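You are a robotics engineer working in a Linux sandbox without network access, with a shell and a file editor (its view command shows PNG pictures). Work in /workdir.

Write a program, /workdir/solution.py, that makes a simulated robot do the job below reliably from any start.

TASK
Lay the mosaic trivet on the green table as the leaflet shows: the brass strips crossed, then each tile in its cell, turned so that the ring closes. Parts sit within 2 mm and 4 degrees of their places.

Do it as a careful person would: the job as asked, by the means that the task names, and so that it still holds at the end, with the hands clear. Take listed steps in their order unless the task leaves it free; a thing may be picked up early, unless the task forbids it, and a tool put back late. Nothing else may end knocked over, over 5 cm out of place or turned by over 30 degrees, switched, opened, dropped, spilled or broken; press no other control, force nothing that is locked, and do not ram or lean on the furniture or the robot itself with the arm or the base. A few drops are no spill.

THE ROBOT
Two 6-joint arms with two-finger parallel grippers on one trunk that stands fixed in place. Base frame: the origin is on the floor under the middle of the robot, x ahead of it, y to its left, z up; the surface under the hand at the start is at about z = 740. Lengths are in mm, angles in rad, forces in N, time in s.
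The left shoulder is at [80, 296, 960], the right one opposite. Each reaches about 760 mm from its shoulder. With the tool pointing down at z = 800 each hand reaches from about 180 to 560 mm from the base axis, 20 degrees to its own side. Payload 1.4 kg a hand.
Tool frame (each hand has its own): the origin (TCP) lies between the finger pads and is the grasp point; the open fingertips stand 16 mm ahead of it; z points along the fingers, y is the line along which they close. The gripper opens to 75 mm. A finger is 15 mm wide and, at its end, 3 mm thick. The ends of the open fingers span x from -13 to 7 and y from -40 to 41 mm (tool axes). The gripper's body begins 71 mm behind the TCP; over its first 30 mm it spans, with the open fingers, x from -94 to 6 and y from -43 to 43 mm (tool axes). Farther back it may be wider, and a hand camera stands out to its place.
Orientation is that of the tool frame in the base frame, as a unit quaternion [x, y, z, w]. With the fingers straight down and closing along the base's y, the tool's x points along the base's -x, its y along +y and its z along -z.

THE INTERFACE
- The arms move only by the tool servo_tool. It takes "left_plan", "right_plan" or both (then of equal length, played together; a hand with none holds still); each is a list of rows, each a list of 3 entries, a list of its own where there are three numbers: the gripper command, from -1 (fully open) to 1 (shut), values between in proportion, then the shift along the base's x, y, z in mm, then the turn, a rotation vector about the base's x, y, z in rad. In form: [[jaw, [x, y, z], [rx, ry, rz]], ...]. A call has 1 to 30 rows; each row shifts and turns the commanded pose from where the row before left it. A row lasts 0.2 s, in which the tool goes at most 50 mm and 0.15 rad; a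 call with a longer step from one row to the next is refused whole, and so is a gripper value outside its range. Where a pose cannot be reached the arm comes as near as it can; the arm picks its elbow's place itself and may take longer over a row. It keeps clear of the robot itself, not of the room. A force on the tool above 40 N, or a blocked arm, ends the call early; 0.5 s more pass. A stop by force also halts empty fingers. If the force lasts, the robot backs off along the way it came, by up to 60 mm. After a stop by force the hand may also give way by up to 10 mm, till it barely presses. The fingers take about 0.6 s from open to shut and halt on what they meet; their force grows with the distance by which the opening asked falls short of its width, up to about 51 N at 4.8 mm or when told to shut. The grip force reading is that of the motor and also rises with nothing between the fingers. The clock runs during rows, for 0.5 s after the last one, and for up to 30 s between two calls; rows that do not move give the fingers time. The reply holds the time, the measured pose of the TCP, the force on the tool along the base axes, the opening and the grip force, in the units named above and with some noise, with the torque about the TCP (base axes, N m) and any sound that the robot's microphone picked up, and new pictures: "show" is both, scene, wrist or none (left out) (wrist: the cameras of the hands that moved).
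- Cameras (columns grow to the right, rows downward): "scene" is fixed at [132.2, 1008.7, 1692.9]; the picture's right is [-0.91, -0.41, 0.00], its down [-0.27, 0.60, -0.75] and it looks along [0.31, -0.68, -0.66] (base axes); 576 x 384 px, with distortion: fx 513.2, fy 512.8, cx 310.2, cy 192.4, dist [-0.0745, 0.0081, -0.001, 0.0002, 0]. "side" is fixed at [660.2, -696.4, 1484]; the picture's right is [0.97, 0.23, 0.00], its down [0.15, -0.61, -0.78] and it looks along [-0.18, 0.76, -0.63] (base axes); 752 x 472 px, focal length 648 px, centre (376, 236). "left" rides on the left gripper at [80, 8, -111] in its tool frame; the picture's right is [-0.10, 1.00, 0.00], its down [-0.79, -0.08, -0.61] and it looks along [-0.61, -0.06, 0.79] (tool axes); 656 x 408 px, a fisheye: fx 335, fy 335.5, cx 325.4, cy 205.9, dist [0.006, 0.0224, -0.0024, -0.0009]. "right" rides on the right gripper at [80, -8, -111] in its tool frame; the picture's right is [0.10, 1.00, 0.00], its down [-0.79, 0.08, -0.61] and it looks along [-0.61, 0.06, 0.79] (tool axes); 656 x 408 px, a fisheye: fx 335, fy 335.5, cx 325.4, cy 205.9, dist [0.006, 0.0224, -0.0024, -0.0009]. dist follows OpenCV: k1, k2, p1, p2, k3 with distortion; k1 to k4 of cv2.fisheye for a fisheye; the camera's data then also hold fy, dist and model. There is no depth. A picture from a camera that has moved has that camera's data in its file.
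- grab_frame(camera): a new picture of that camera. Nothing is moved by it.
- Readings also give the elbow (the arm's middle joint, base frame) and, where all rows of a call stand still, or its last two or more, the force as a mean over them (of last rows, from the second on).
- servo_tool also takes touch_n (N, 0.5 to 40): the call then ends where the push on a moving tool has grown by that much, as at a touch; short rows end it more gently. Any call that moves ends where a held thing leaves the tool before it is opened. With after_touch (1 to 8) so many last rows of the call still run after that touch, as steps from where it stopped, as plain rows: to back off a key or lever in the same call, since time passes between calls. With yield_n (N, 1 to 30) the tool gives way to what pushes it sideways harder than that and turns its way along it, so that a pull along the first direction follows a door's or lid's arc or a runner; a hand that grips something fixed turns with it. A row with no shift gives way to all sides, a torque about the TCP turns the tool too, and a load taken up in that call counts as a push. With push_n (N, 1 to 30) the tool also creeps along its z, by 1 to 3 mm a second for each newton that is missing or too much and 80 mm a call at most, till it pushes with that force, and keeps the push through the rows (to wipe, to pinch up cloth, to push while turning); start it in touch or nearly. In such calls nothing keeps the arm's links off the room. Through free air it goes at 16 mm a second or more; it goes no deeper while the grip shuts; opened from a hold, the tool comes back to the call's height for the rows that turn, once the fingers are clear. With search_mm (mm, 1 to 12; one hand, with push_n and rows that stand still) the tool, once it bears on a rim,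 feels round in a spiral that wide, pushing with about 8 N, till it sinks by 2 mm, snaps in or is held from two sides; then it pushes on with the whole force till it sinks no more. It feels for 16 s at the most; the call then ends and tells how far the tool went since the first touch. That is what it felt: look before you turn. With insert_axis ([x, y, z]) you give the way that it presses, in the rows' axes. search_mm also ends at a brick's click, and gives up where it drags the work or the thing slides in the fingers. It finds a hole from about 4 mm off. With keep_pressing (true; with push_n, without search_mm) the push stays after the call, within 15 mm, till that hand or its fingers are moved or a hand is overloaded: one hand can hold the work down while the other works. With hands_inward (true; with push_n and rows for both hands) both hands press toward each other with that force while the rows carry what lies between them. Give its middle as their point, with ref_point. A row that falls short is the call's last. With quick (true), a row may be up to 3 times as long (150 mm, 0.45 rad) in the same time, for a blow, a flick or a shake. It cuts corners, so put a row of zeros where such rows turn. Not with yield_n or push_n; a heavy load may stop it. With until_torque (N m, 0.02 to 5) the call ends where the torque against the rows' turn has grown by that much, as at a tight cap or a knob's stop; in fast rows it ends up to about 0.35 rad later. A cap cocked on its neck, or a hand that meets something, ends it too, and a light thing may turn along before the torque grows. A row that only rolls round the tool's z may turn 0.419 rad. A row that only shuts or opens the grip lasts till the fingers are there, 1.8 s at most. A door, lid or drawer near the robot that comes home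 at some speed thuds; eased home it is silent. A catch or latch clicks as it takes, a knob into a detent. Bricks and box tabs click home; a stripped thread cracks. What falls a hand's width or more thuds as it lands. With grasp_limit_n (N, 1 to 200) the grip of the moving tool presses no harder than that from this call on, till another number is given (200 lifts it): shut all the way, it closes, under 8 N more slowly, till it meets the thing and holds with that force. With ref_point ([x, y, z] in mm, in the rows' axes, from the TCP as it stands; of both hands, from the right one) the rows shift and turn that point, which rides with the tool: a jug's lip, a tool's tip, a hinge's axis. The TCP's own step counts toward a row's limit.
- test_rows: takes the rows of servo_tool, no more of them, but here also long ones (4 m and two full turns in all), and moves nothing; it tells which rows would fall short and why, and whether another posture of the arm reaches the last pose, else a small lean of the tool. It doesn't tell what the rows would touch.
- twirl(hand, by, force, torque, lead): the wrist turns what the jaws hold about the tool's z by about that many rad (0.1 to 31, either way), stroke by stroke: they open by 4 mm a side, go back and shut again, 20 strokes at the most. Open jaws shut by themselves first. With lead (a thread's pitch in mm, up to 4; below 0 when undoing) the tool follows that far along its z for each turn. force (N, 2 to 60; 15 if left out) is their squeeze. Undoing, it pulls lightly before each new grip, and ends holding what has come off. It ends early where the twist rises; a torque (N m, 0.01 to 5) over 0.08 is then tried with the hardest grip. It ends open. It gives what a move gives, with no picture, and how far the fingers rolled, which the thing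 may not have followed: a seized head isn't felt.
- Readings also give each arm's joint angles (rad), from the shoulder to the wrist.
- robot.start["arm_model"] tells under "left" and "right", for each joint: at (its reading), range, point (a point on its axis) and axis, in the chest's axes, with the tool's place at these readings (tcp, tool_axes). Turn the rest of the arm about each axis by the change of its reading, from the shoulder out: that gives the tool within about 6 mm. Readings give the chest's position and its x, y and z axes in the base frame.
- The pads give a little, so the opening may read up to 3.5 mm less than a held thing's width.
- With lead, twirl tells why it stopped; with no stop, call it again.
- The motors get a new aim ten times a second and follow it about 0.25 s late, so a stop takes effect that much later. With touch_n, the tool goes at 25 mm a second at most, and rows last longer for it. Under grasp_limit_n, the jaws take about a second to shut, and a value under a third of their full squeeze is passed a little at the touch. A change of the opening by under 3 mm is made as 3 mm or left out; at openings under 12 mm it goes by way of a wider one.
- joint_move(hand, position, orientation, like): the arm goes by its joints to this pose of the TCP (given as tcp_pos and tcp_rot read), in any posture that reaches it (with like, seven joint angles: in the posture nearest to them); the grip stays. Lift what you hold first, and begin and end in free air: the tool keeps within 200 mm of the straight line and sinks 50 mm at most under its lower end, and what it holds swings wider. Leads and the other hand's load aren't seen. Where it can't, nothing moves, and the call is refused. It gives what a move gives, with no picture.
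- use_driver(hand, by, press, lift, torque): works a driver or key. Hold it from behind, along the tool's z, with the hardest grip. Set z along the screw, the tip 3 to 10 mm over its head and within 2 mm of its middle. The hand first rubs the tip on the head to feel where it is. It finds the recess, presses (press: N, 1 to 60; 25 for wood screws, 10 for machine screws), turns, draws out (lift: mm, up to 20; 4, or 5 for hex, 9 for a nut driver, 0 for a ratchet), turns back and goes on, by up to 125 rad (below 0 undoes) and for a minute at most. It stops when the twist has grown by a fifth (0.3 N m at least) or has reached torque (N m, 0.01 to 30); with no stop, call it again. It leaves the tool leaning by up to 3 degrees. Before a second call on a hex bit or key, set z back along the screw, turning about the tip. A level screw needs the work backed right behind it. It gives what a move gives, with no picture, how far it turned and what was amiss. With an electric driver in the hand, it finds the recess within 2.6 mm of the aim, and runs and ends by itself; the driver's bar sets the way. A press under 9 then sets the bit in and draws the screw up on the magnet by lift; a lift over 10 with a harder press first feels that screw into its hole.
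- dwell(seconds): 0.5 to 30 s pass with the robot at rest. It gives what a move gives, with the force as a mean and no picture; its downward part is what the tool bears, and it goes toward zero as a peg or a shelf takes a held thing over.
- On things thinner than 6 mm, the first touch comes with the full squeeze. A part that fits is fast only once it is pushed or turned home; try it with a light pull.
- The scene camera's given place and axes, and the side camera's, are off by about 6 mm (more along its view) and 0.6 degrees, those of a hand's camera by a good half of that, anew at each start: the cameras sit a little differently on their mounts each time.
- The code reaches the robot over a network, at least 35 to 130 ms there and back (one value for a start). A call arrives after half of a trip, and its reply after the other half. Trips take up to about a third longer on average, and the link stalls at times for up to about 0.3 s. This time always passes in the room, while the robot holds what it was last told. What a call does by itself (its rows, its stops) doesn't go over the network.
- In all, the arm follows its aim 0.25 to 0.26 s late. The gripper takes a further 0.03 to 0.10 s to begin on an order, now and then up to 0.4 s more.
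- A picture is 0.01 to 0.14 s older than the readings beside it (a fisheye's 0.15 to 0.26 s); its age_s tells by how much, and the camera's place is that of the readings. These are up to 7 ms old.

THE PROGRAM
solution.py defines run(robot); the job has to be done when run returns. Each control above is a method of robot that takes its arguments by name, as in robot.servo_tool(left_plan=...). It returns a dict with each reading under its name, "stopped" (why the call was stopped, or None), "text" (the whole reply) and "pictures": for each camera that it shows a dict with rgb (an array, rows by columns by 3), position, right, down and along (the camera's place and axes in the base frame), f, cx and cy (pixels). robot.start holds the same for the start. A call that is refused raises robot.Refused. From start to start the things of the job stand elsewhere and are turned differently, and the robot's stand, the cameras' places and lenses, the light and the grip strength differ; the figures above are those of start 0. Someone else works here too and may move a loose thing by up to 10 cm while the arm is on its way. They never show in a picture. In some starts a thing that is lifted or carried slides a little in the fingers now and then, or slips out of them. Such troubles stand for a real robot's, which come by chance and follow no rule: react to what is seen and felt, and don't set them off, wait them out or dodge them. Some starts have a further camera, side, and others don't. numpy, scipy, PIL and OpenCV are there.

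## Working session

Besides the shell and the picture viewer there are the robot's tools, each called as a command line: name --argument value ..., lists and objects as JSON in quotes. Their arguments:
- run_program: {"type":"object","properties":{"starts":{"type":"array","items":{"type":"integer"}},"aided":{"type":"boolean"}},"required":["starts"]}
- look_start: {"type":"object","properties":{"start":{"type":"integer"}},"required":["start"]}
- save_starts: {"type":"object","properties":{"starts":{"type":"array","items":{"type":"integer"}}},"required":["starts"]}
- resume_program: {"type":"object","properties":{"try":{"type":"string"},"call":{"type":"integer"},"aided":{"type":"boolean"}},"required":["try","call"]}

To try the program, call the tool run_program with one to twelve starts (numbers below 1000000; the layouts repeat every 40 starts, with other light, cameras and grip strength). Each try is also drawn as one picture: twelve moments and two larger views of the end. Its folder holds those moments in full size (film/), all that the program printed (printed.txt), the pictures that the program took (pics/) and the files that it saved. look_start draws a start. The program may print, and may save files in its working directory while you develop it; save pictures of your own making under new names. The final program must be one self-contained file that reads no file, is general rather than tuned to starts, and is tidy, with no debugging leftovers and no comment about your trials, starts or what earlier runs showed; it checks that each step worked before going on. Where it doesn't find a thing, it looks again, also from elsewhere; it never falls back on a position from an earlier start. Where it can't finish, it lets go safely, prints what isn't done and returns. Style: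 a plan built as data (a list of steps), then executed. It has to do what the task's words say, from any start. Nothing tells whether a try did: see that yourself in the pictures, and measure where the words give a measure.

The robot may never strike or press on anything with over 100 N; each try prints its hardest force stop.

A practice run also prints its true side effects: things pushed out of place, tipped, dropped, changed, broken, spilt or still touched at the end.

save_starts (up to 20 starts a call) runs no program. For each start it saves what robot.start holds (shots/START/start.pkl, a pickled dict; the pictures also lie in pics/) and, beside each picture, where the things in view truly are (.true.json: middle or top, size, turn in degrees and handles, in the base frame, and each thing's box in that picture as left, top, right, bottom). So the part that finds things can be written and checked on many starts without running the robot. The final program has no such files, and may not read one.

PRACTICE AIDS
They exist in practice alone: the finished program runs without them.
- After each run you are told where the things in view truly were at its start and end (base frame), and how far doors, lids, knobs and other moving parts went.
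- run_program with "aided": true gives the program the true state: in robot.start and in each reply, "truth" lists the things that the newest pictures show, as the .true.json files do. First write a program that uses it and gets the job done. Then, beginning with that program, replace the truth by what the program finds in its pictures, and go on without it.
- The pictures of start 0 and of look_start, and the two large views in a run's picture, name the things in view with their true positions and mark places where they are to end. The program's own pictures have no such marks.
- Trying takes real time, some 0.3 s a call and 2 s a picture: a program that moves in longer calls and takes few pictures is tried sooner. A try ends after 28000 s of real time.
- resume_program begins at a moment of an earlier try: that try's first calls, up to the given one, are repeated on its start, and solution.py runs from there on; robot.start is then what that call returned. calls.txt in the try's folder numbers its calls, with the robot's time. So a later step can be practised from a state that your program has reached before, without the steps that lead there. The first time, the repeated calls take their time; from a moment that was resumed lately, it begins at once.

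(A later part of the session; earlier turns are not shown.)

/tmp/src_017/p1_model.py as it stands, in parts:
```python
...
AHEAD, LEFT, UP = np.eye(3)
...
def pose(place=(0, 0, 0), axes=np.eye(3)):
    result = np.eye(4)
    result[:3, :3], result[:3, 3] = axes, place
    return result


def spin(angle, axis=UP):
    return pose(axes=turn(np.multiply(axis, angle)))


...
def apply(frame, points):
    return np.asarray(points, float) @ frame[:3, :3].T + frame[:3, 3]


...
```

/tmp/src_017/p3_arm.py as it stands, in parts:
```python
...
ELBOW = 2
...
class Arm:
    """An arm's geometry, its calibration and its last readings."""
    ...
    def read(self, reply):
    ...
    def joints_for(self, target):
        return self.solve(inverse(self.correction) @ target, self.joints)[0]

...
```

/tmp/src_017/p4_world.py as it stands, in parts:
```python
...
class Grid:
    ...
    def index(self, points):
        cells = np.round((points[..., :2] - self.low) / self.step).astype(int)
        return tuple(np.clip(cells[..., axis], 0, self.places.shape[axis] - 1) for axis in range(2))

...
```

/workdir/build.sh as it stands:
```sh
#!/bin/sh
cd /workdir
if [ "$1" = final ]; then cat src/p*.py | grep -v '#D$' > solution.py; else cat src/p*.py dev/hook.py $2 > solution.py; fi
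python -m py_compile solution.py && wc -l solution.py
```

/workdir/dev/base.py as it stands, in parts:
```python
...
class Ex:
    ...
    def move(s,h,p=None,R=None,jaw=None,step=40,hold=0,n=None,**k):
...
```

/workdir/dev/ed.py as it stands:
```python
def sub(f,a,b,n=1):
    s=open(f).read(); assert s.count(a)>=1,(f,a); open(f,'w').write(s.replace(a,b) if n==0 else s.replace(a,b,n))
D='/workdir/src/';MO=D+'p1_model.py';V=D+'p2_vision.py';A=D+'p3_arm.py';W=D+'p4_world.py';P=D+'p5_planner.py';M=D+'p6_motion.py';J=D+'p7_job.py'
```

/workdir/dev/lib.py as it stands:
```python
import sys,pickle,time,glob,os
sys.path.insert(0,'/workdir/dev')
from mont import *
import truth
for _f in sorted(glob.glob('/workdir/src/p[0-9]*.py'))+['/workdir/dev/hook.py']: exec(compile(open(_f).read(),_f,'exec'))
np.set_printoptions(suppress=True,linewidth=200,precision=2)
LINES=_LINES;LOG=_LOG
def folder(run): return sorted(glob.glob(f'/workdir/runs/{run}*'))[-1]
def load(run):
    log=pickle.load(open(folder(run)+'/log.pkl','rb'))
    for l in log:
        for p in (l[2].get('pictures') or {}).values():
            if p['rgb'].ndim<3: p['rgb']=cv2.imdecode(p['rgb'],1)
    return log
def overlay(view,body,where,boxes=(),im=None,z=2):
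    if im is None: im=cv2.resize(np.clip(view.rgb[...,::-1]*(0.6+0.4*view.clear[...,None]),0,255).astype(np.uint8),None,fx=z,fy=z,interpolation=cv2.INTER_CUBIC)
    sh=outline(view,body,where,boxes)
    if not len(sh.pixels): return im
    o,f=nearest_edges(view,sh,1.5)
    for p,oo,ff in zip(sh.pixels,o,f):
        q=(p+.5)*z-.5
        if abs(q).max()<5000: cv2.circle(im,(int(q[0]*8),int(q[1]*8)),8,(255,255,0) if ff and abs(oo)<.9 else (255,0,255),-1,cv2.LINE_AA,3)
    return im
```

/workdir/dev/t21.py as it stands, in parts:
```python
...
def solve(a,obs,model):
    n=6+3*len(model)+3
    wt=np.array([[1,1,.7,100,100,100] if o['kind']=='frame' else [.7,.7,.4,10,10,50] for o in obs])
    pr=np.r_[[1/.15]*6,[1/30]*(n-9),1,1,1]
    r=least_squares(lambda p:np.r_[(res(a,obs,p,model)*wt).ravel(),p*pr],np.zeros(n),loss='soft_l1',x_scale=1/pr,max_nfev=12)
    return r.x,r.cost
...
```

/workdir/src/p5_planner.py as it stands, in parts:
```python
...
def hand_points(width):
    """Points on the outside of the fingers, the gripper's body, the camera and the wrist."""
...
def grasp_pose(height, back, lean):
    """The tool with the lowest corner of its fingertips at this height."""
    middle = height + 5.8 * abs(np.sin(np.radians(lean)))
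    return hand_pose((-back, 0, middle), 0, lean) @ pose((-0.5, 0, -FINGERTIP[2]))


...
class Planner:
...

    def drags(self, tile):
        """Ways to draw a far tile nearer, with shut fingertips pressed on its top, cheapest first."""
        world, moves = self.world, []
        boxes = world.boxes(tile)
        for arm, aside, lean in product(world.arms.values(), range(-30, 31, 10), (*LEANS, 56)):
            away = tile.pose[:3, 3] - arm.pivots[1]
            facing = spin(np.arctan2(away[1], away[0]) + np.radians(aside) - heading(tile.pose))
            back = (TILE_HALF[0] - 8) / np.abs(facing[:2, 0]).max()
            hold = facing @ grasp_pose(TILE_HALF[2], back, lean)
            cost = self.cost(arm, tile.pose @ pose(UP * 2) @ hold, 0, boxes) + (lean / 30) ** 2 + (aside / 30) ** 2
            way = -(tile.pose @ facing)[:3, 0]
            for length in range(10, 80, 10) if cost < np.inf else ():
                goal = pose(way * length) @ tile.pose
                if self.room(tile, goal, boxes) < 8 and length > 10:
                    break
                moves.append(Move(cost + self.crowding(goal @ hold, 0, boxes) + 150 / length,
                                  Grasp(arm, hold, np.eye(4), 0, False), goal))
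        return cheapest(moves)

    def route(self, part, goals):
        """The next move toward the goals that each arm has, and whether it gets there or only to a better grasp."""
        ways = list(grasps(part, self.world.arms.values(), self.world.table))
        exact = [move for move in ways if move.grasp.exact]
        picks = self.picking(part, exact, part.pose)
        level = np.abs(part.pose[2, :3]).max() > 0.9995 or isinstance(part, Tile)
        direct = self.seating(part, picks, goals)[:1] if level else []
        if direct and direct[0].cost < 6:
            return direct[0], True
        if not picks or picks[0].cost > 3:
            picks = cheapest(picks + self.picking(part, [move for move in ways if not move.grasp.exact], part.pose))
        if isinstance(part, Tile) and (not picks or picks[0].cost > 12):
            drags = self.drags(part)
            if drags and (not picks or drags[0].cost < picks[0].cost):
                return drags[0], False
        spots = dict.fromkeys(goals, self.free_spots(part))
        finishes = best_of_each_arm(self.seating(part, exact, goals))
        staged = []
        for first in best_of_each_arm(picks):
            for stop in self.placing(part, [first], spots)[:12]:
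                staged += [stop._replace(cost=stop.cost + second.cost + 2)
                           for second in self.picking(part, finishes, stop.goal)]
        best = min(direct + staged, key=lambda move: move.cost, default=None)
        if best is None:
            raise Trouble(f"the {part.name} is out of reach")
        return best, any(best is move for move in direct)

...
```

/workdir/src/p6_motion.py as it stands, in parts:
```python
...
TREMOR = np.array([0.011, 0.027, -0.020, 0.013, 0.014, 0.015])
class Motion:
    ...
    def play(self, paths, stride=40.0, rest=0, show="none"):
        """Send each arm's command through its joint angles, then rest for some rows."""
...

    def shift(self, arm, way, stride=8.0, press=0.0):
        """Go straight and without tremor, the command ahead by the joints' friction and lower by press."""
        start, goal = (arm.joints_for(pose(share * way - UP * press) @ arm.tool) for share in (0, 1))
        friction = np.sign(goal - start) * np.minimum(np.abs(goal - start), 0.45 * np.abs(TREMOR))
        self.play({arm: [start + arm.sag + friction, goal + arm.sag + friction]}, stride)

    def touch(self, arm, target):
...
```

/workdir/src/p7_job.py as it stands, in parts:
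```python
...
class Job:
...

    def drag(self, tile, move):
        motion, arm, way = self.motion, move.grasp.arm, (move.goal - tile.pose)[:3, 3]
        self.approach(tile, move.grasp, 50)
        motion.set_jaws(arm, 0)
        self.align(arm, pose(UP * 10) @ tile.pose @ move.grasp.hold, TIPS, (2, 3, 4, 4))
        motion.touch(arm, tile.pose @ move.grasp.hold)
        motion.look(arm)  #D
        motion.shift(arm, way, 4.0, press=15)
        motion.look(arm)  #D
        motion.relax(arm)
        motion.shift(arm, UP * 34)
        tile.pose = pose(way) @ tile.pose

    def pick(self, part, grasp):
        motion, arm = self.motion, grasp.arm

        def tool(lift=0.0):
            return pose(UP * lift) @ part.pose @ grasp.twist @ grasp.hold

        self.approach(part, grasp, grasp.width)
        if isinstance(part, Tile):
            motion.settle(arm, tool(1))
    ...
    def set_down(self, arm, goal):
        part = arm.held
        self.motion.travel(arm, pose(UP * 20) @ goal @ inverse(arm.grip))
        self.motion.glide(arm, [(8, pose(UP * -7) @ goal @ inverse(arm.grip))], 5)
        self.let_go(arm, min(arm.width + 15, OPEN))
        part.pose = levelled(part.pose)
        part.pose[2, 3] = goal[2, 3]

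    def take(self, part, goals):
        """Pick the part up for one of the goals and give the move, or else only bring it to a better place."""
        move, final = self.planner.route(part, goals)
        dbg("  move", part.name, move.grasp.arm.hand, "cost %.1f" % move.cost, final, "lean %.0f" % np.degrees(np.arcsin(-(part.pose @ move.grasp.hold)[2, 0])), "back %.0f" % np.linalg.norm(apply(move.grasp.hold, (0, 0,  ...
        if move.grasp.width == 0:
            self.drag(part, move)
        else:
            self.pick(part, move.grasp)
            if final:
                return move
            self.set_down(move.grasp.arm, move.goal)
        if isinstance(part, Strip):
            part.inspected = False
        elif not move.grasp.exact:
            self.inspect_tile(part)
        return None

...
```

View /workdir/view/a.png

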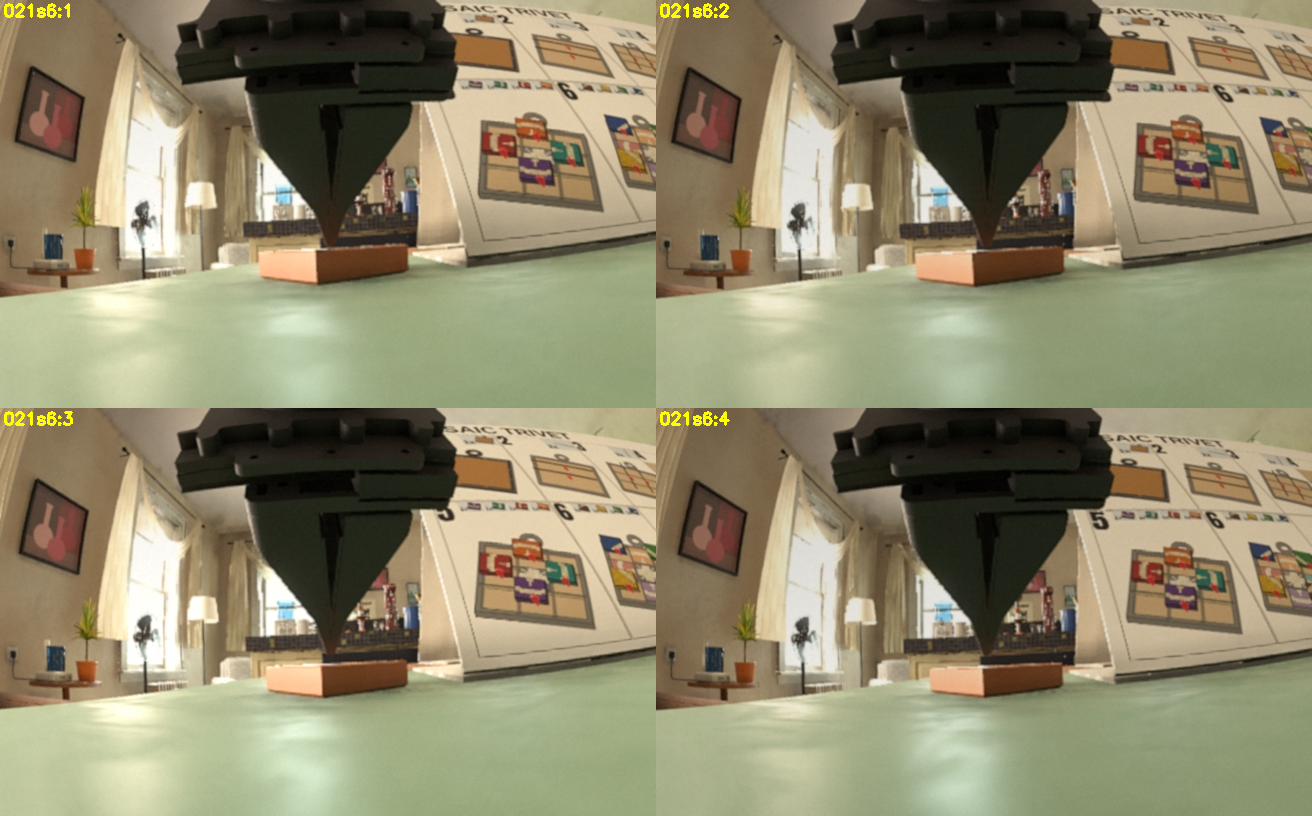

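```bash
cd /workdir; PYTHONPATH=dev python - <<'E'
from ed import *
s=open(P).read();a=s.index('    def drags(');b=s.index('    def route(');s=s[:a]+s[b:]
a=s.index('        if isinstance(part, Tile) and (not picks');b=s.index('        spots = dict.fromkeys');s=s[:a]+s[b:]
open(P,'w').write(s)
s=open(J).read();a=s.index('    def drag(');b=s.index('    def pick(');s=s[:a]+s[b:];open(J,'w').write(s)
sub(J,'''        if move.grasp.width == 0:
            self.drag(part, move)
        else:
            self.pick(part, move.grasp)
            if final:
                return move
            self.set_down(move.grasp.arm, move.goal)
''','''        self.pick(part, move.grasp)
        if final:
            return move
        self.set_down(move.grasp.arm, move.goal)
''')
sub(M,'''    def shift(self, arm, way, stride=8.0, press=0.0):
        """Go straight and without tremor, the command ahead by the joints' friction and lower by press."""
        start, goal = (arm.joints_for(pose(share * way - UP * press) @ arm.tool) for share in (0, 1))
        friction = np.sign(goal - start) * np.minimum(np.abs(goal - start), 0.45 * np.abs(TREMOR))
        self.play({arm: [start + arm.sag + friction, goal + arm.sag + friction]}, stride)
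''','''    def shift(self, arm, way, stride=8.0):
        """Go along a straight line without tremor, with the command ahead by the joints' friction."""
        goal = arm.joints_for(pose(way) @ arm.tool)
        friction = np.sign(goal - arm.joints) * np.minimum(np.abs(goal - arm.joints), 0.45 * np.abs(TREMOR))
        self.play({arm: [arm.joints + arm.sag + friction, goal + arm.sag + friction]}, stride)
''')
E
cd dev; cat > t28.py <<'E'
from lib import *
st=pickle.load(open('/workdir/shots/6/start.pkl','rb'));a=Arm(st,'left')
for lim in (0.4,0.25,0.1):
  a.limits[0,ELBOW]=lim
  for lean in (41,46,50,53,56,58):
    row=[]
    for D in (0,10,20,30,45):
        lo,hi=500,760
        for _ in range(9):
            m=(lo+hi)/2
            T=pose((80+m,296,746.5))@spin(np.radians(D))@grasp_pose(0,0,lean)
            if a.solve(T)[1]<1: lo=m
            else: hi=m
        row.append(round(lo))
    print(lim,lean,row,'cam gap',(apply(T,hand_points(60))[:,2]-740).round()[[13,14,15]])
E
python t28.py; cd ..; python dev/pics2.py 020s6:2,4,6,8 z=1 c=2 raw
```

```text
0.4 41 [650, 648, 642, 631, 608] cam gap [ 69.  41. 126.]
0.4 46 [669, 667, 659, 648, 621] cam gap [ 59.  28. 113.]
0.4 50 [683, 681, 673, 660, 632] cam gap [ 51.  18. 102.]
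0.4 53 [693, 690, 682, 669, 639] cam gap [45. 10. 94.]
0.4 56 [703, 700, 691, 677, 646] cam gap [39.  3. 85.]
0.4 58 [708, 705, 697, 683, 650] cam gap [35. -3. 79.]
0.25 41 [652, 650, 643, 633, 610] cam gap [ 69.  41. 126.]
0.25 46 [671, 669, 661, 649, 623] cam gap [ 59.  28. 113.]
0.25 50 [685, 682, 675, 662, 633] cam gap [ 51.  18. 102.]
0.25 53 [695, 692, 684, 671, 641] cam gap [45. 10. 94.]
0.25 56 [704, 701, 693, 679, 648] cam gap [39.  3. 85.]
0.25 58 [710, 707, 699, 684, 652] cam gap [35. -3. 79.]
0.1 41 [652, 650, 643, 633, 610] cam gap [ 69.  41. 126.]
0.1 46 [671, 669, 661, 649, 623] cam gap [ 59.  28. 113.]
0.1 50 [685, 682, 675, 662, 633] cam gap [ 51.  18. 102.]
0.1 53 [695, 692, 684, 671, 641] cam gap [45. 10. 94.]
0.1 56 [704, 701, 693, 679, 648] cam gap [39.  3. 85.]
0.1 58 [710, 707, 699, 684, 652] cam gap [35. -3. 79.]
```

```bash
cd /workdir; ./build.sh; wc -l src/*.py solution.py; cat src/p7_job.py
```

```text
1939 solution.py
   316 src/p1_model.py
   201 src/p2_vision.py
   122 src/p3_arm.py
   409 src/p4_world.py
   249 src/p5_planner.py
   101 src/p6_motion.py
   479 src/p7_job.py
  1939 solution.py
  3816 total


# ---------------------------------------------------------------------------- doing the job

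# Where the left hand looks from: x, y, height over the table, yaw and lean. The right mirrors it.
SURVEY = ((280, 340, 180, 0, -17), (440, 350, 180, 0, 0), (560, 300, 160, -10, 20),
          (540, 90, 160, -20, 22), (420, 70, 170, -10, 2), (270, 90, 170, -20, -12))
HANDOVER = (420.0, 0.0, 130.0)
SURVEY_SHIFTS = ((0, 0, 0), (-25, -35, 22), (15, 40, -22))
TIPS = np.array([0.0, 0.0, FINGERTIP[2], 1.0])

# A part goes in tilted, so that one corner or end leads. A leg of its way takes some rows and
# ends with the lead so far short of its place, so deep under the rim and so far aside, and with
# the part so tilted and so turned about the lead (degrees). Aims beyond a contact press on it.
Leg = namedtuple("Leg", "rows short depth aside tilt swing")
Way = namedtuple("Way", "hover catch home aim proud release")
STRIP_WAY = Way(Leg(0, 2.5, -5, 0, 3.5, 0),
                (Leg(3, 2.5, 3, 0, 3.5, 0), Leg(2, 2.5, 5, 3, 3.5, 0), Leg(4, 2.5, 6, -3, 3.5, 0),
                 Leg(2, 2.5, 7, 0, 3.5, 0)),
                (Leg(3, -4, 9, 0, 3.5, 0), Leg(2, -6, 10, 2.5, 3.5, 0), Leg(4, -6, 11, -2.5, 3.5, 0),
                 Leg(3, -6, 12, 0, 1, 0), Leg(3, -6, 13, 0, 0, 2), Leg(6, -6, 14, 0, 0, -2),
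                 Leg(3, -3, 16, 0, 0, 0)),
                (1.6, 1.3, 4, 0.8), 2.5, 14.0)
TILE_WAY = Way(Leg(0, 2.5, -5, 0, 4.5, 0),
               (Leg(5, 2.5, 7, 0, 4.5, 0),),
               (Leg(4, -5, 8, 0, 4.5, 0), Leg(2, -5, 9, 0, 3.5, 2), Leg(4, -5, 10, 0, 2, -2),
                Leg(3, -3, 13, 0, 0, 0)),
               (2.0, 2.0, 4.5, 1.0), 7.0, 53.0)


def strip_doubt(along, across, height, pitch, yaw):
    return np.diag(np.r_[along, across, height, np.radians([0.1, pitch, yaw])] ** 2)


class Job:
    def __init__(self, robot):
        self.world = World(robot.start)
        self.planner = Planner(self.world)
        self.motion = Motion(robot, self.world, self.planner)
        self.arms = list(self.world.arms.values())
        self.surveys = 0
        self.sure = False

    # ---- looking

    def survey(self):
        """Look over the whole table, each time from other places, for the frame and every loose part."""
        world, taken = self.world, []
        ahead, aside, swing = SURVEY_SHIFTS[self.surveys % len(SURVEY_SHIFTS)]
        self.surveys += 1
        for arm in self.arms:
            self.motion.set_jaws(arm, OPEN)
        for stations in zip(SURVEY, SURVEY[::-1]):
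            self.motion.play({arm: self.planner.path(arm, hand_pose(
                (x + ahead, (y + aside) * arm.side, world.table + height), (yaw + swing) * arm.side, lean))
                for arm, (x, y, height, yaw, lean) in zip(self.arms, stations)})
            pictures = self.motion.pictures(self.arms)
            taken += [(arm, arm.joints, pictures[arm.hand]) for arm in self.arms]
        if world.frame.pose is None:
            for arm in self.arms:
                arm.find_mount([picture for owner, _, picture in taken if owner is arm])
        shots = [(arm, joints, arm.view(picture, joints)) for arm, joints, picture in taken]
        if not world.find_frame(shots):
            raise Trouble("the frame wasn't found")
        world.find_parts([view for _, _, view in shots])
        dbg_world(world)  #D

    def looks_at(self, part, count):
        """Pictures of a part from some unlike viewpoints, taken as they are asked for."""
        for arm, tool in islice(self.planner.views_of(part), count):
            self.motion.set_jaws(arm, OPEN)
            self.motion.travel(arm, tool)
            yield arm, self.motion.look(arm)

    def sight_frame(self, arm, view):
        """Find the frame in a close picture, which tells where the hand truly is."""
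        boxes = [(part.pose, part.half) for part in self.world.loose_parts()]
        if arm.held:
            boxes.append((arm.tool @ arm.grip, arm.held.half))
        found = any(self.world.sight_frame(arm, arm.joints, view, boxes, doubt)
                    for doubt in (spread(0.3, 0.01, 0.1, 0.01), spread(8, 0.01, 4, 0.01)))
        if found:
            arm.correction = view.eye @ inverse(arm.tool_at(arm.joints) @ arm.mount)
        return found

    def sight_part(self, view, part, doubt):
        """Find a part near where it is thought to lie. Tells whether it was there."""
        boxes, doubt = self.world.boxes(part), in_axes(doubt, inverse(uppermost(part.pose))[:3, :3])
        seen = fit(view, part, part.pose, doubt, boxes)
        show(view, part, seen, boxes, part.name)  #D
        dbg("    part sup %.2f vis %.2f" % (seen.support, seen.visible), dbg_step(part.pose, seen.pose, levelled(part.pose) @ uppermost(part.pose)))  #D
        surprise = step_between(part.pose, seen.pose)
        if seen.support > 0.5 and seen.visible > 0.25 and surprise @ np.linalg.solve(doubt, surprise) < 30:
            part.pose = seen.pose
            return True
        return False

    def sight_held(self, arm):
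        """See where the fingers are over the frame. Tells whether it also showed how the part sits in them."""
        arm.correction = np.eye(4)
        view, part = self.motion.look(arm), arm.held
        self.check_grip(arm)
        doubts = ((spread(2, 2, 1), spread(5, 7, 2)) if isinstance(part, Tile)
                  else (strip_doubt(3, 0.7, 0.5, 0.3, 0.7), strip_doubt(8, 1, 2, 2, 1)))
        seen = fit(view, part, arm.tool @ arm.grip, doubts[0])
        if seen.support < 0.75:
            seen = max(seen, fit(view, part, arm.tool @ arm.grip, doubts[1]), key=lambda other: other.support)
        show(view, part, seen, (), "held")  #D
        dbg("    held sup %.2f vis %.2f" % (seen.support, seen.visible), dbg_step(arm.tool @ arm.grip, seen.pose))  #D
        if seen.support > 0.58:
            arm.grip = inverse(arm.tool) @ seen.pose
        if not self.sight_frame(arm, view):
            raise Trouble("the frame isn't where it was")
        return seen.support > 0.58

    def inspect_strip(self, strip):
        """Look at a strip from its side, to see how it lies and where its notches are."""
        for _, view in self.looks_at(strip, 3):
            boxes = self.world.boxes(strip)
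            seen, other = (strip_fit(view, strip.pose, self.world.table, boxes, flat)
                           for flat in (strip.flat, not strip.flat))
            dbg("    side", "%.2f %.2f" % (seen.support, other.support))  #D
            seen = other if other.support > seen.support + 0.15 else seen
            show(view, strip, seen, boxes, "side")  #D
            evidence = notch_evidence(view, seen.pose)
            dbg("    side sup %.2f vis %.2f notch %.2f" % (seen.support, seen.visible, evidence), seen.pose[:3, 3], np.degrees(seen.pose[2, :2]))  #D
            if seen.support > 0.65 and seen.visible > 0.5 and abs(evidence) > 0.6:
                strip.pose = levelled(seen.pose) if abs(seen.pose[2, 0]) < LEVEL else seen.pose
                strip.pose = strip.pose @ spin(0 if evidence > 0 else np.pi, AHEAD)
                strip.inspected = True
                return
        raise Trouble("a strip isn't where it was")

    def inspect_tile(self, tile):
        """Find a tile that lies only roughly where it is thought to."""
        for _, view in self.looks_at(tile, 2):
            rough, tile.pose = tile.pose, None
            self.world.find_tiles([view], 0)
            if tile.pose is not None:
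                return
            tile.pose = rough
        raise Trouble(f"the {tile.name} isn't where it was")

    def shows_seated(self, view, part, seat):
        where, tile = self.world.frame.pose @ seat, isinstance(part, Tile)
        boxes = [box for box in self.world.boxes(part) if not np.allclose(box[0], where)]
        seen = fit(view, part, where, spread(0.6, 3, 0.8, 3) if tile else strip_doubt(0.6, 0.6, 3, 2, 0.3), boxes)
        show(view, part, seen, boxes, "seat")  #D
        off = apply(inverse(where) @ seen.pose, part_points(part)) - part_points(part)
        dbg("    SEAT sup %.2f vis %.2f" % (seen.support, seen.visible), dbg_step(where, seen.pose, self.world.frame.pose), np.abs(off).max(0))  #D
        return seen.support > 0.55 and seen.visible > 0.3 and np.abs(off).max() < 2.3

    def confirm(self, part, seat):
        """Whether the part is in its seat, as seen from up to three sides."""
        seen, part.pose = part.pose, self.world.frame.pose @ seat
        if any(self.sight_frame(arm, view) and self.shows_seated(view, part, seat)
               for arm, view in self.looks_at(part, 3)):
            return True
        part.pose = seen
        return False

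    # ---- picking up and setting down

    def align(self, arm, target, point, within):
        """Settle till a point that rides with the tool is near enough along, across, in height and in yaw."""
        across = target[:3, 1] * (1, 1, 0)
        for attempt in range(6):
            miss = (arm.tool @ point - target @ point)[:3] @ np.c_[np.cross(across, UP), across, UP]
            miss = np.r_[miss, np.degrees(world_step(target, arm.tool)[5])]
            dbg("    align", miss.round(1))  #D
            if np.abs(miss / within).max() < 1 + 0.15 * attempt:
                return
            self.motion.settle(arm, target)
        raise Trouble("the hand doesn't get to its place")

    def check_grip(self, arm, slack=0.0):
        excess = arm.width - extent(arm.held, arm.grip[1])
        if not -3.6 - slack < excess < 1.8 + slack or arm.width < 0.6:
            part, arm.held = arm.held, None
            raise Trouble(f"the {part.name} isn't between the fingers")

    def approach(self, part, grasp, width):
        """Bring the hand over a part and see from there where it truly lies."""
        arm, tool, tile = grasp.arm, part.pose @ grasp.twist @ grasp.hold, isinstance(part, Tile)
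        self.motion.set_jaws(arm, width)
        self.motion.travel(arm, pose(UP * HOVER + unit(tool[:3, 0] * (1, 1, 0)) * (0 if tile else 30)) @ tool)
        doubt = spread(8, 2, 6, 4) if tile else strip_doubt(3, 5, 1.5, 0.7, 3)
        if not (self.sight_part(self.motion.look(arm), part, doubt)
                or self.sight_part(self.motion.look(arm), part, 3 * doubt)):
            raise Trouble(f"the {part.name} isn't where it was")
        self.motion.play({arm: [arm.joints_for(pose(UP * 22) @ part.pose @ grasp.twist @ grasp.hold) + arm.sag]}, 15.0)

    def pick(self, part, grasp):
        motion, arm = self.motion, grasp.arm

        def tool(lift=0.0):
            return pose(UP * lift) @ part.pose @ grasp.twist @ grasp.hold

        self.approach(part, grasp, grasp.width)
        if isinstance(part, Tile):
            motion.settle(arm, tool(1))
            if lean_of(tool()) < 43:
                self.sight_part(motion.look(arm), part, spread(2, 1, 2))
            self.align(arm, tool(), TIPS, (4, 3, 1.8, 2.5))
        elif grasp.exact and not part.flat and abs(part.pose[2, 0]) < LEVEL:
            motion.settle(arm, tool(7))
            part.pose = pose(UP * motion.touch(arm, tool(-3))) @ part.pose
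            self.sight_part(motion.look(arm), part, strip_doubt(4, 2, 0.4, 0.7, 1))
            self.align(arm, tool(), TIPS, (3, 1.5, 2, 1.2))
        else:
            motion.settle(arm, tool(9))
            self.sight_part(motion.look(arm), part, strip_doubt(3, 2, 1, 0.7, 1))
            self.align(arm, tool(9), TIPS, (5, 2, 5, 2))
            motion.touch(arm, tool(2 if part.flat else 1))
        motion.set_jaws(arm, 0)
        dbg("    width", arm.width)  #D
        grip = inverse(grasp.hold)
        slip = step_between(grip, inverse(arm.tool) @ part.pose @ grasp.twist)
        closing = np.tile(np.abs(grasp.hold[:3, 1]) > 0.5, 2)
        arm.held, arm.grip = part, stepped(grip, slip * (closing ^ [True, True, True, False, False, False]))
        self.check_grip(arm, 0 if grasp.exact else 14)
        motion.shift(arm, UP * 34)

    def let_go(self, arm, width):
        self.motion.relax(arm)
        arm.held.pose, arm.held = arm.tool @ arm.grip, None
        self.motion.set_jaws(arm, width)
        self.motion.shift(arm, UP * 30)

    def set_down(self, arm, goal):
        part = arm.held
        self.motion.travel(arm, pose(UP * 20) @ goal @ inverse(arm.grip))
        self.motion.glide(arm, [(8, pose(UP * -7) @ goal @ inverse(arm.grip))], 5)
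        self.let_go(arm, min(arm.width + 15, OPEN))
        part.pose = levelled(part.pose)
        part.pose[2, 3] = goal[2, 3]

    def take(self, part, goals):
        """Pick the part up for one of the goals and give the move, or else only bring it to a better place."""
        move, final = self.planner.route(part, goals)
        dbg("  move", part.name, move.grasp.arm.hand, "cost %.1f" % move.cost, final, "lean %.0f" % np.degrees(np.arcsin(-(part.pose @ move.grasp.hold)[2, 0])), "back %.0f" % np.linalg.norm(apply(move.grasp.hold, (0, 0, 16))[:2]), "twist %.0f" % np.degrees(np.linalg.norm(turn_vector(move.grasp.twist[:3, :3]))), "from", part.pose[:2, 3].round(), "to", move.goal[:2, 3].round())  #D
        self.pick(part, move.grasp)
        if final:
            return move
        self.set_down(move.grasp.arm, move.goal)
        if isinstance(part, Strip):
            part.inspected = False
        elif not move.grasp.exact:
            self.inspect_tile(part)
        return None

    # ---- turning strips over

    def stand_up(self, strip, seat):
        """Stand a flat strip on edge, the way up that the seat needs, by passing it from hand to hand."""
        place = pose((*HANDOVER[:2], self.world.table + HANDOVER[2]))
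        goals = {arm: [place @ spin(arm.side * np.pi / 4, AHEAD) @ spin(about) @ inverse(uppermost(seat))
                       for about in (0, np.pi)] for arm in self.arms}
        move = self.take(strip, goals)
        if move is None:
            return
        motion, giver = self.motion, move.grasp.arm
        taker = next(arm for arm in self.arms if arm is not giver)
        motion.travel(giver, move.goal @ inverse(giver.grip))
        motion.settle(giver, move.goal @ inverse(giver.grip))
        strip.pose = giver.tool @ giver.grip
        side = uppermost(seat) @ spin(0 if strip.pose[0, 0] > 0 else np.pi)

        def tool(depth):
            return strip.pose @ side @ grasp_pose(STRIP_HALF[2] - depth, 50, 10)

        def finds_strip(depth):
            motion.set_jaws(taker, 30)
            motion.settle(taker, tool(depth))
            motion.set_jaws(taker, 0)
            dbg("    probe", depth, taker.width, giver.width, dbg_step(tool(depth), taker.tool))  #D
            return taker.width > 0.6

        motion.set_jaws(taker, 30)
        motion.travel(taker, tool(-50), alone=False)
        motion.look(taker)  #D
        first = next((depth for depth in range(-6, 20, 4) if finds_strip(depth)), None)
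        if first is None or not finds_strip(first + 4):
            motion.shift(taker, -60 * taker.tool[:3, 2])
            raise Trouble("the other hand doesn't find the strip")
        giver.held, taker.held = None, strip
        taker.grip = inverse(side @ grasp_pose(-2, 50, 10))
        motion.set_jaws(giver, 30)
        motion.shift(giver, -60 * giver.tool[:3, 2])
        self.check_grip(taker)
        self.set_down(taker, self.planner.resting_place(taker))
        strip.inspected = False

    def lay_flat(self, strip):
        """Tip over a strip that stands the wrong way up."""
        tipped = pose((0, 0, 3)) @ spin(np.pi / 4, AHEAD)
        spots = [spot @ uppermost(spot) @ tipped @ inverse(uppermost(spot))
                 for spot in self.planner.free_spots(strip)[:24]]
        move = self.take(strip, dict.fromkeys(self.arms, spots))
        if move:
            self.set_down(move.grasp.arm, move.goal)
            strip.inspected = False

    # ---- putting in

    def leading_corner(self, arm, seat):
        """The direction, in the frame's axes, of the end or corner that goes in first: one that the camera sees."""
        lead = np.round(unit((seat @ inverse(arm.grip))[:3, 0] * (1, 1, 0)))
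        if isinstance(arm.held, Strip):
            return lead
        sideways = np.cross(UP, lead)
        beside = [np.linalg.norm((other.seat - seat)[:3, 3] - PITCH * sideways) < 9 for other in self.world.frame.parts]
        return lead - sideways if any(beside) else lead + sideways

    def insert(self, arm, seat):
        """Lower the part's lead into its seat, push it against the sides there, and then all of it down."""
        frame, motion, part = self.world.frame, self.motion, arm.held
        way = TILE_WAY if isinstance(part, Tile) else STRIP_WAY
        lead = self.leading_corner(arm, seat)
        corner = seat[:3, 3] + lead * part.half[0] - UP * part.half[2]
        leading = inverse(seat) @ np.r_[corner, 1]

        def tool(leg):
            place = corner - lead * leg.short + np.cross(UP, lead) * leg.aside + UP * (WALL_HEIGHT - leg.depth)
            axes = turn(UP * np.radians(leg.swing)) @ turn(np.cross(UP, lead) * np.radians(leg.tilt))
            return frame.pose @ pose(place, axes) @ pose(-corner) @ seat @ inverse(arm.grip)

        def follow(legs, tail):
            motion.glide(arm, [(leg.rows, tool(leg)) for leg in legs], tail)
            where = inverse(frame.pose) @ arm.tool @ arm.grip
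            dbg("    went lead", ((where @ leading)[:3] - corner).round(1), dbg_step(seat, where, np.eye(4)), lead[:2], arm.width)  #D
            return where

        motion.travel(arm, tool(way.hover._replace(depth=-20)))
        for tries in range(4):
            if not self.sight_held(arm) and tries > 1:
                break
            motion.settle(arm, tool(way.hover))
            self.sight_frame(arm, motion.look(arm))
            self.align(arm, tool(way.hover), arm.grip @ leading, way.aim)
            if (follow(way.catch, 3) @ leading)[2] < WALL_HEIGHT - 1.8:
                if (follow(way.home, 4) - seat)[2, 3] < way.proud:
                    return self.let_go(arm, way.release)
            self.motion.look(arm)  #D
            motion.shift(arm, UP * 22)
        raise Trouble(f"the {part.name} doesn't go in")

    def lay(self, part, seats):
        """Move a part toward one of its seats. Tells whether it is in."""
        frame = self.world.frame
        move = self.take(part, dict.fromkeys(self.arms, [frame.pose @ seat for seat in seats]))
        if move is None:
            return False
        arm, seat = move.grasp.arm, min(seats, key=lambda seat: np.abs(frame.pose @ seat - move.goal).sum())
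        self.insert(arm, seat)
        view = self.motion.look(arm) if isinstance(part, Tile) else None
        if not (view and self.sight_frame(arm, view) and self.shows_seated(view, part, seat)
                or self.confirm(part, seat)):
            raise Trouble(f"the {part.name} isn't in its seat")
        frame.take_in(part, seat)
        return True

    def already_in(self, part, seats):
        """Whether a part that was taken for loose is in one of its seats after all."""
        frame = self.world.frame
        for seat in seats:
            off = step_between(frame.pose @ seat, part.pose)
            if np.linalg.norm(off[:3]) < 10 and np.linalg.norm(off[3:]) < 0.15 and self.confirm(part, seat):
                frame.take_in(part, seat)
                return True
        return False

    def choose_strip(self, seat):
        """The nearest strip that stands the right way up, else a flat one, else any."""
        middle = (self.world.frame.pose @ seat)[:3, 3]
        loose = sorted((part for part in self.world.loose_parts() if isinstance(part, Strip)),
                       key=lambda strip: np.linalg.norm(strip.pose[:3, 3] - middle))
        for strip in loose:
            if not strip.inspected:
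                self.inspect_strip(strip)
            if strip.pose[2, 2] * seat[2, 2] > 0.7:
                return strip
        if len(loose) + len(self.world.frame.parts) < 4 and not any(strip.flat for strip in loose):
            raise Trouble("a strip wasn't found")
        return max(loose, key=lambda strip: strip.flat)

    def lay_strip(self, seat):
        seats = [seat, seat @ spin(np.pi)]
        for _ in range(MOVES):
            strip = self.choose_strip(seat)
            if strip.flat:
                self.stand_up(strip, seat)
            elif strip.pose[2, 2] * seat[2, 2] < 0:
                self.lay_flat(strip)
            elif self.already_in(strip, seats) or self.lay(strip, seats):
                return
        raise Trouble("no strip gets to the seat")

    def lay_tile(self, colour):
        tile = self.world.tiles[colour]
        if tile.pose is None:
            raise Trouble(f"the {tile.name} wasn't found")
        seats = [tile.home @ spin(quarter * np.pi / 2) for quarter in range(4 if tile.pattern == "centre" else 1)]
        if not (self.already_in(tile, seats) or any(self.lay(tile, seats) for _ in range(MOVES))):
            raise Trouble(f"the {tile.name} doesn't get to its seat")

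    # ---- going through the plan

    def free_hands(self):
        """Lift the hands off whatever they touch, and set down what they hold on bare table."""
        for arm in self.arms:
            if arm.held and arm.width < 0.6:
                arm.held = None
            if not arm.held:
                self.motion.set_jaws(arm, min(arm.width + 14, OPEN))
            if arm.tool[2, 3] < self.world.table + 80:
                self.motion.shift(arm, UP * (50 if arm.adrift else 35))
            if arm.adrift:
                self.motion.regain(arm)
        for arm in self.arms:
            if arm.held:
                self.set_down(arm, self.planner.resting_place(arm))

    def attempt(self, step):
        """Do a step, starting afresh from a new look at the table after any trouble."""
        for _ in range(ATTEMPTS):
            try:
                if not self.sure:
                    self.free_hands()
                    self.survey()
                    self.sure = True
                step.action(self, step.subject)
                return True
            except Trouble as trouble:
                print(f"{step.name}: {trouble}")
                dbg("TROUBLE", trouble)  #D
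                self.planner.troubled += [(arm, arm.tool) for arm in self.arms]
                self.sure = False
        return False

    def leave(self):
        for _ in range(3):
            try:
                self.free_hands()
                for arm in self.arms:
                    self.motion.park(arm)
                return
            except Trouble as trouble:
                print(f"clearing the hands: {trouble}")


# ---------------------------------------------------------------------------- the plan

# A step that is needed has to be done before any later one can be.
Step = namedtuple("Step", "name action subject needed")
NOTCHES_UP = pose((0, 0, STRIP_HALF[2])) @ spin(np.pi / 2)
NOTCHES_DOWN = pose((0, 0, STRIP_HALF[2])) @ spin(np.pi, AHEAD)
ATTEMPTS, MOVES = 5, 7

PLAN = [
    Step("lower strip near the handle", Job.lay_strip, pose(AHEAD * PITCH / 2) @ NOTCHES_UP, True),
    Step("lower strip far from the handle", Job.lay_strip, pose(-AHEAD * PITCH / 2) @ NOTCHES_UP, True),
    Step("upper strip on the left", Job.lay_strip, pose(LEFT * PITCH / 2) @ NOTCHES_DOWN, True),
    Step("upper strip on the right", Job.lay_strip, pose(-LEFT * PITCH / 2) @ NOTCHES_DOWN, True),
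    *(Step(f"{colour} tile", Job.lay_tile, colour, False)
      for colour in ("black", "purple", "teal", "red", "orange", "brown", "yellow", "green", "blue")),
]


def run(robot):
    job, undone = Job(robot), []
    for index, step in enumerate(PLAN):
        dbg("STEP", step.name)  #D
        if not job.attempt(step):
            undone += PLAN[index:] if step.needed else [step]
            if step.needed:
                break
    job.leave()
    print("Not done: " + ", ".join(step.name for step in undone) if undone else "The trivet is laid.")
```

```bash
cd /workdir; cat src/p6_motion.py
```

```text
# ---------------------------------------------------------------------------- moving

# A swing of each joint's command that just overcomes its friction.
TREMOR = np.array([0.011, 0.027, -0.020, 0.013, 0.014, 0.015])


class Motion:
    """Moves the arms, allowing for their soft and sticky joints, and takes their pictures."""

    def __init__(self, robot, world, planner):
        self.robot, self.world, self.planner = robot, world, planner

    def play(self, paths, stride=40.0, rest=0, show="none"):
        """Send each arm's command through its joint angles, then rest for some rows."""
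        plans = {arm: arm.rows_through(aims, stride) for arm, aims in paths.items()}
        length = max(map(len, plans.values())) + rest
        for arm, rows in plans.items():
            rows += [[arm.jaw, [0, 0, 0], [0, 0, 0]]] * (length - len(rows))
        for first in range(0, length, 30):
            reply = self.robot.servo_tool(show=show if first + 30 >= length else "none", **{
                f"{arm.hand}_plan": rows[first:first + 30] for arm, rows in plans.items()})
            for arm in self.world.arms.values():
                arm.read(reply)
            if reply["stopped"]:
                for arm in paths:
                    arm.aim, arm.adrift = arm.joints, True
                raise Trouble(reply["stopped"])
        return reply

    def pictures(self, arms):
        return self.play({arm: [] for arm in arms}, rest=1, show="wrist")["pictures"]

    def look(self, arm):
        return arm.view(self.pictures([arm])[arm.hand], arm.joints)

    def set_jaws(self, arm, width):
        jaw = 1 - 2 * width / OPEN
        if jaw != arm.jaw:
            arm.jaw = jaw
            self.play({arm: []}, rest=1)

    def park(self, arm):
        goal = hand_pose((270, 380 * arm.side, self.world.table + 200), 10 * arm.side, 0)
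        if np.linalg.norm(arm.tool[:3, 3] - goal[:3, 3]) > 40:
            self.play({arm: self.planner.path(arm, goal)})

    def travel(self, arm, goal, alone=True):
        """A long move, with the other arm out of the way."""
        for other in self.world.arms.values():
            if alone and other is not arm:
                self.park(other)
        arm.correction, arm.sag, arm.settlings = np.eye(4), arm.sag / 2, 0
        path = self.planner.path(arm, goal)
        # The more the elbow straightens, the longer the hand creeps on after the motors have stopped.
        stretch = np.ptp(1 / np.sin(np.array([arm.joints[ELBOW], path[-1][ELBOW]]) / 2))
        self.play({arm: [joints + arm.sag for joints in path]}, 30.0 if arm.held else 48.0,
                  rest=int(min(0.4 * stretch * np.linalg.norm(arm.errors[6:]), 20)))

    def glide(self, arm, legs, tail):
        """Go through nearby poses (rows, pose) with a tremor that keeps the joints from sticking."""
        aims = [arm.aim]
        for rows, target in legs:
            aims += list(np.linspace(aims[-1], arm.joints_for(target) + arm.sag, rows + 1)[1:])
        sizes = np.r_[np.ones(len(aims) - 1), np.linspace(1, 0, tail)]
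        aims = aims[1:] + aims[-1:] * tail
        self.play({arm: [aim + TREMOR * size * (-1) ** row for row, (aim, size) in enumerate(zip(aims, sizes))]})
        dbg("      glide", (1000 * (arm.joints + arm.sag - aims[-1])).round(), world_step(target, arm.tool)[:3].round(1), (1000 * arm.sag).round(), level=2)  #D

    def settle(self, arm, target):
        """Come to rest at a pose in free air, learning how far the joints hang behind their command."""
        rows = int(np.linalg.norm(world_step(arm.tool, target) * (1, 1, 1, 100, 100, 100)) / 7) + 1
        self.glide(arm, [(rows, target)], 12)
        arm.settlings += 1
        arm.sag = np.clip(arm.sag + (arm.joints_for(target) - arm.joints) / (arm.settlings + 0.8), -0.05, 0.05)

    def regain(self, arm):
        """Find out, in free air, where a stop has left the arm's command."""
        arm.sag = np.zeros(6)
        self.play({arm: [arm.aim + TREMOR * size * (-1) ** row for row, size in enumerate(np.linspace(1, 0, 12))]})
        arm.aim, arm.adrift = arm.joints, False

    def relax(self, arm):
        """Stop pushing."""
        self.play({arm: [arm.joints + arm.sag]}, 10.0)

    def shift(self, arm, way, stride=8.0):
        """Go along a straight line without tremor, with the command ahead by the joints' friction."""
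        goal = arm.joints_for(pose(way) @ arm.tool)
        friction = np.sign(goal - arm.joints) * np.minimum(np.abs(goal - arm.joints), 0.45 * np.abs(TREMOR))
        self.play({arm: [arm.joints + arm.sag + friction, goal + arm.sag + friction]}, stride)

    def touch(self, arm, target):
        """Lower the fingertips gently onto what is thought to be at the target. Tells how much higher it was."""
        def above():
            return (arm.tool @ pose(FINGERTIP) - target @ pose(FINGERTIP))[2, 3]

        self.shift(arm, -UP * (above() + 10), 2.0)
        dbg("    touch %.1f" % above(), world_step(target, arm.tool)[:3].round(1))  #D
        return above()
```

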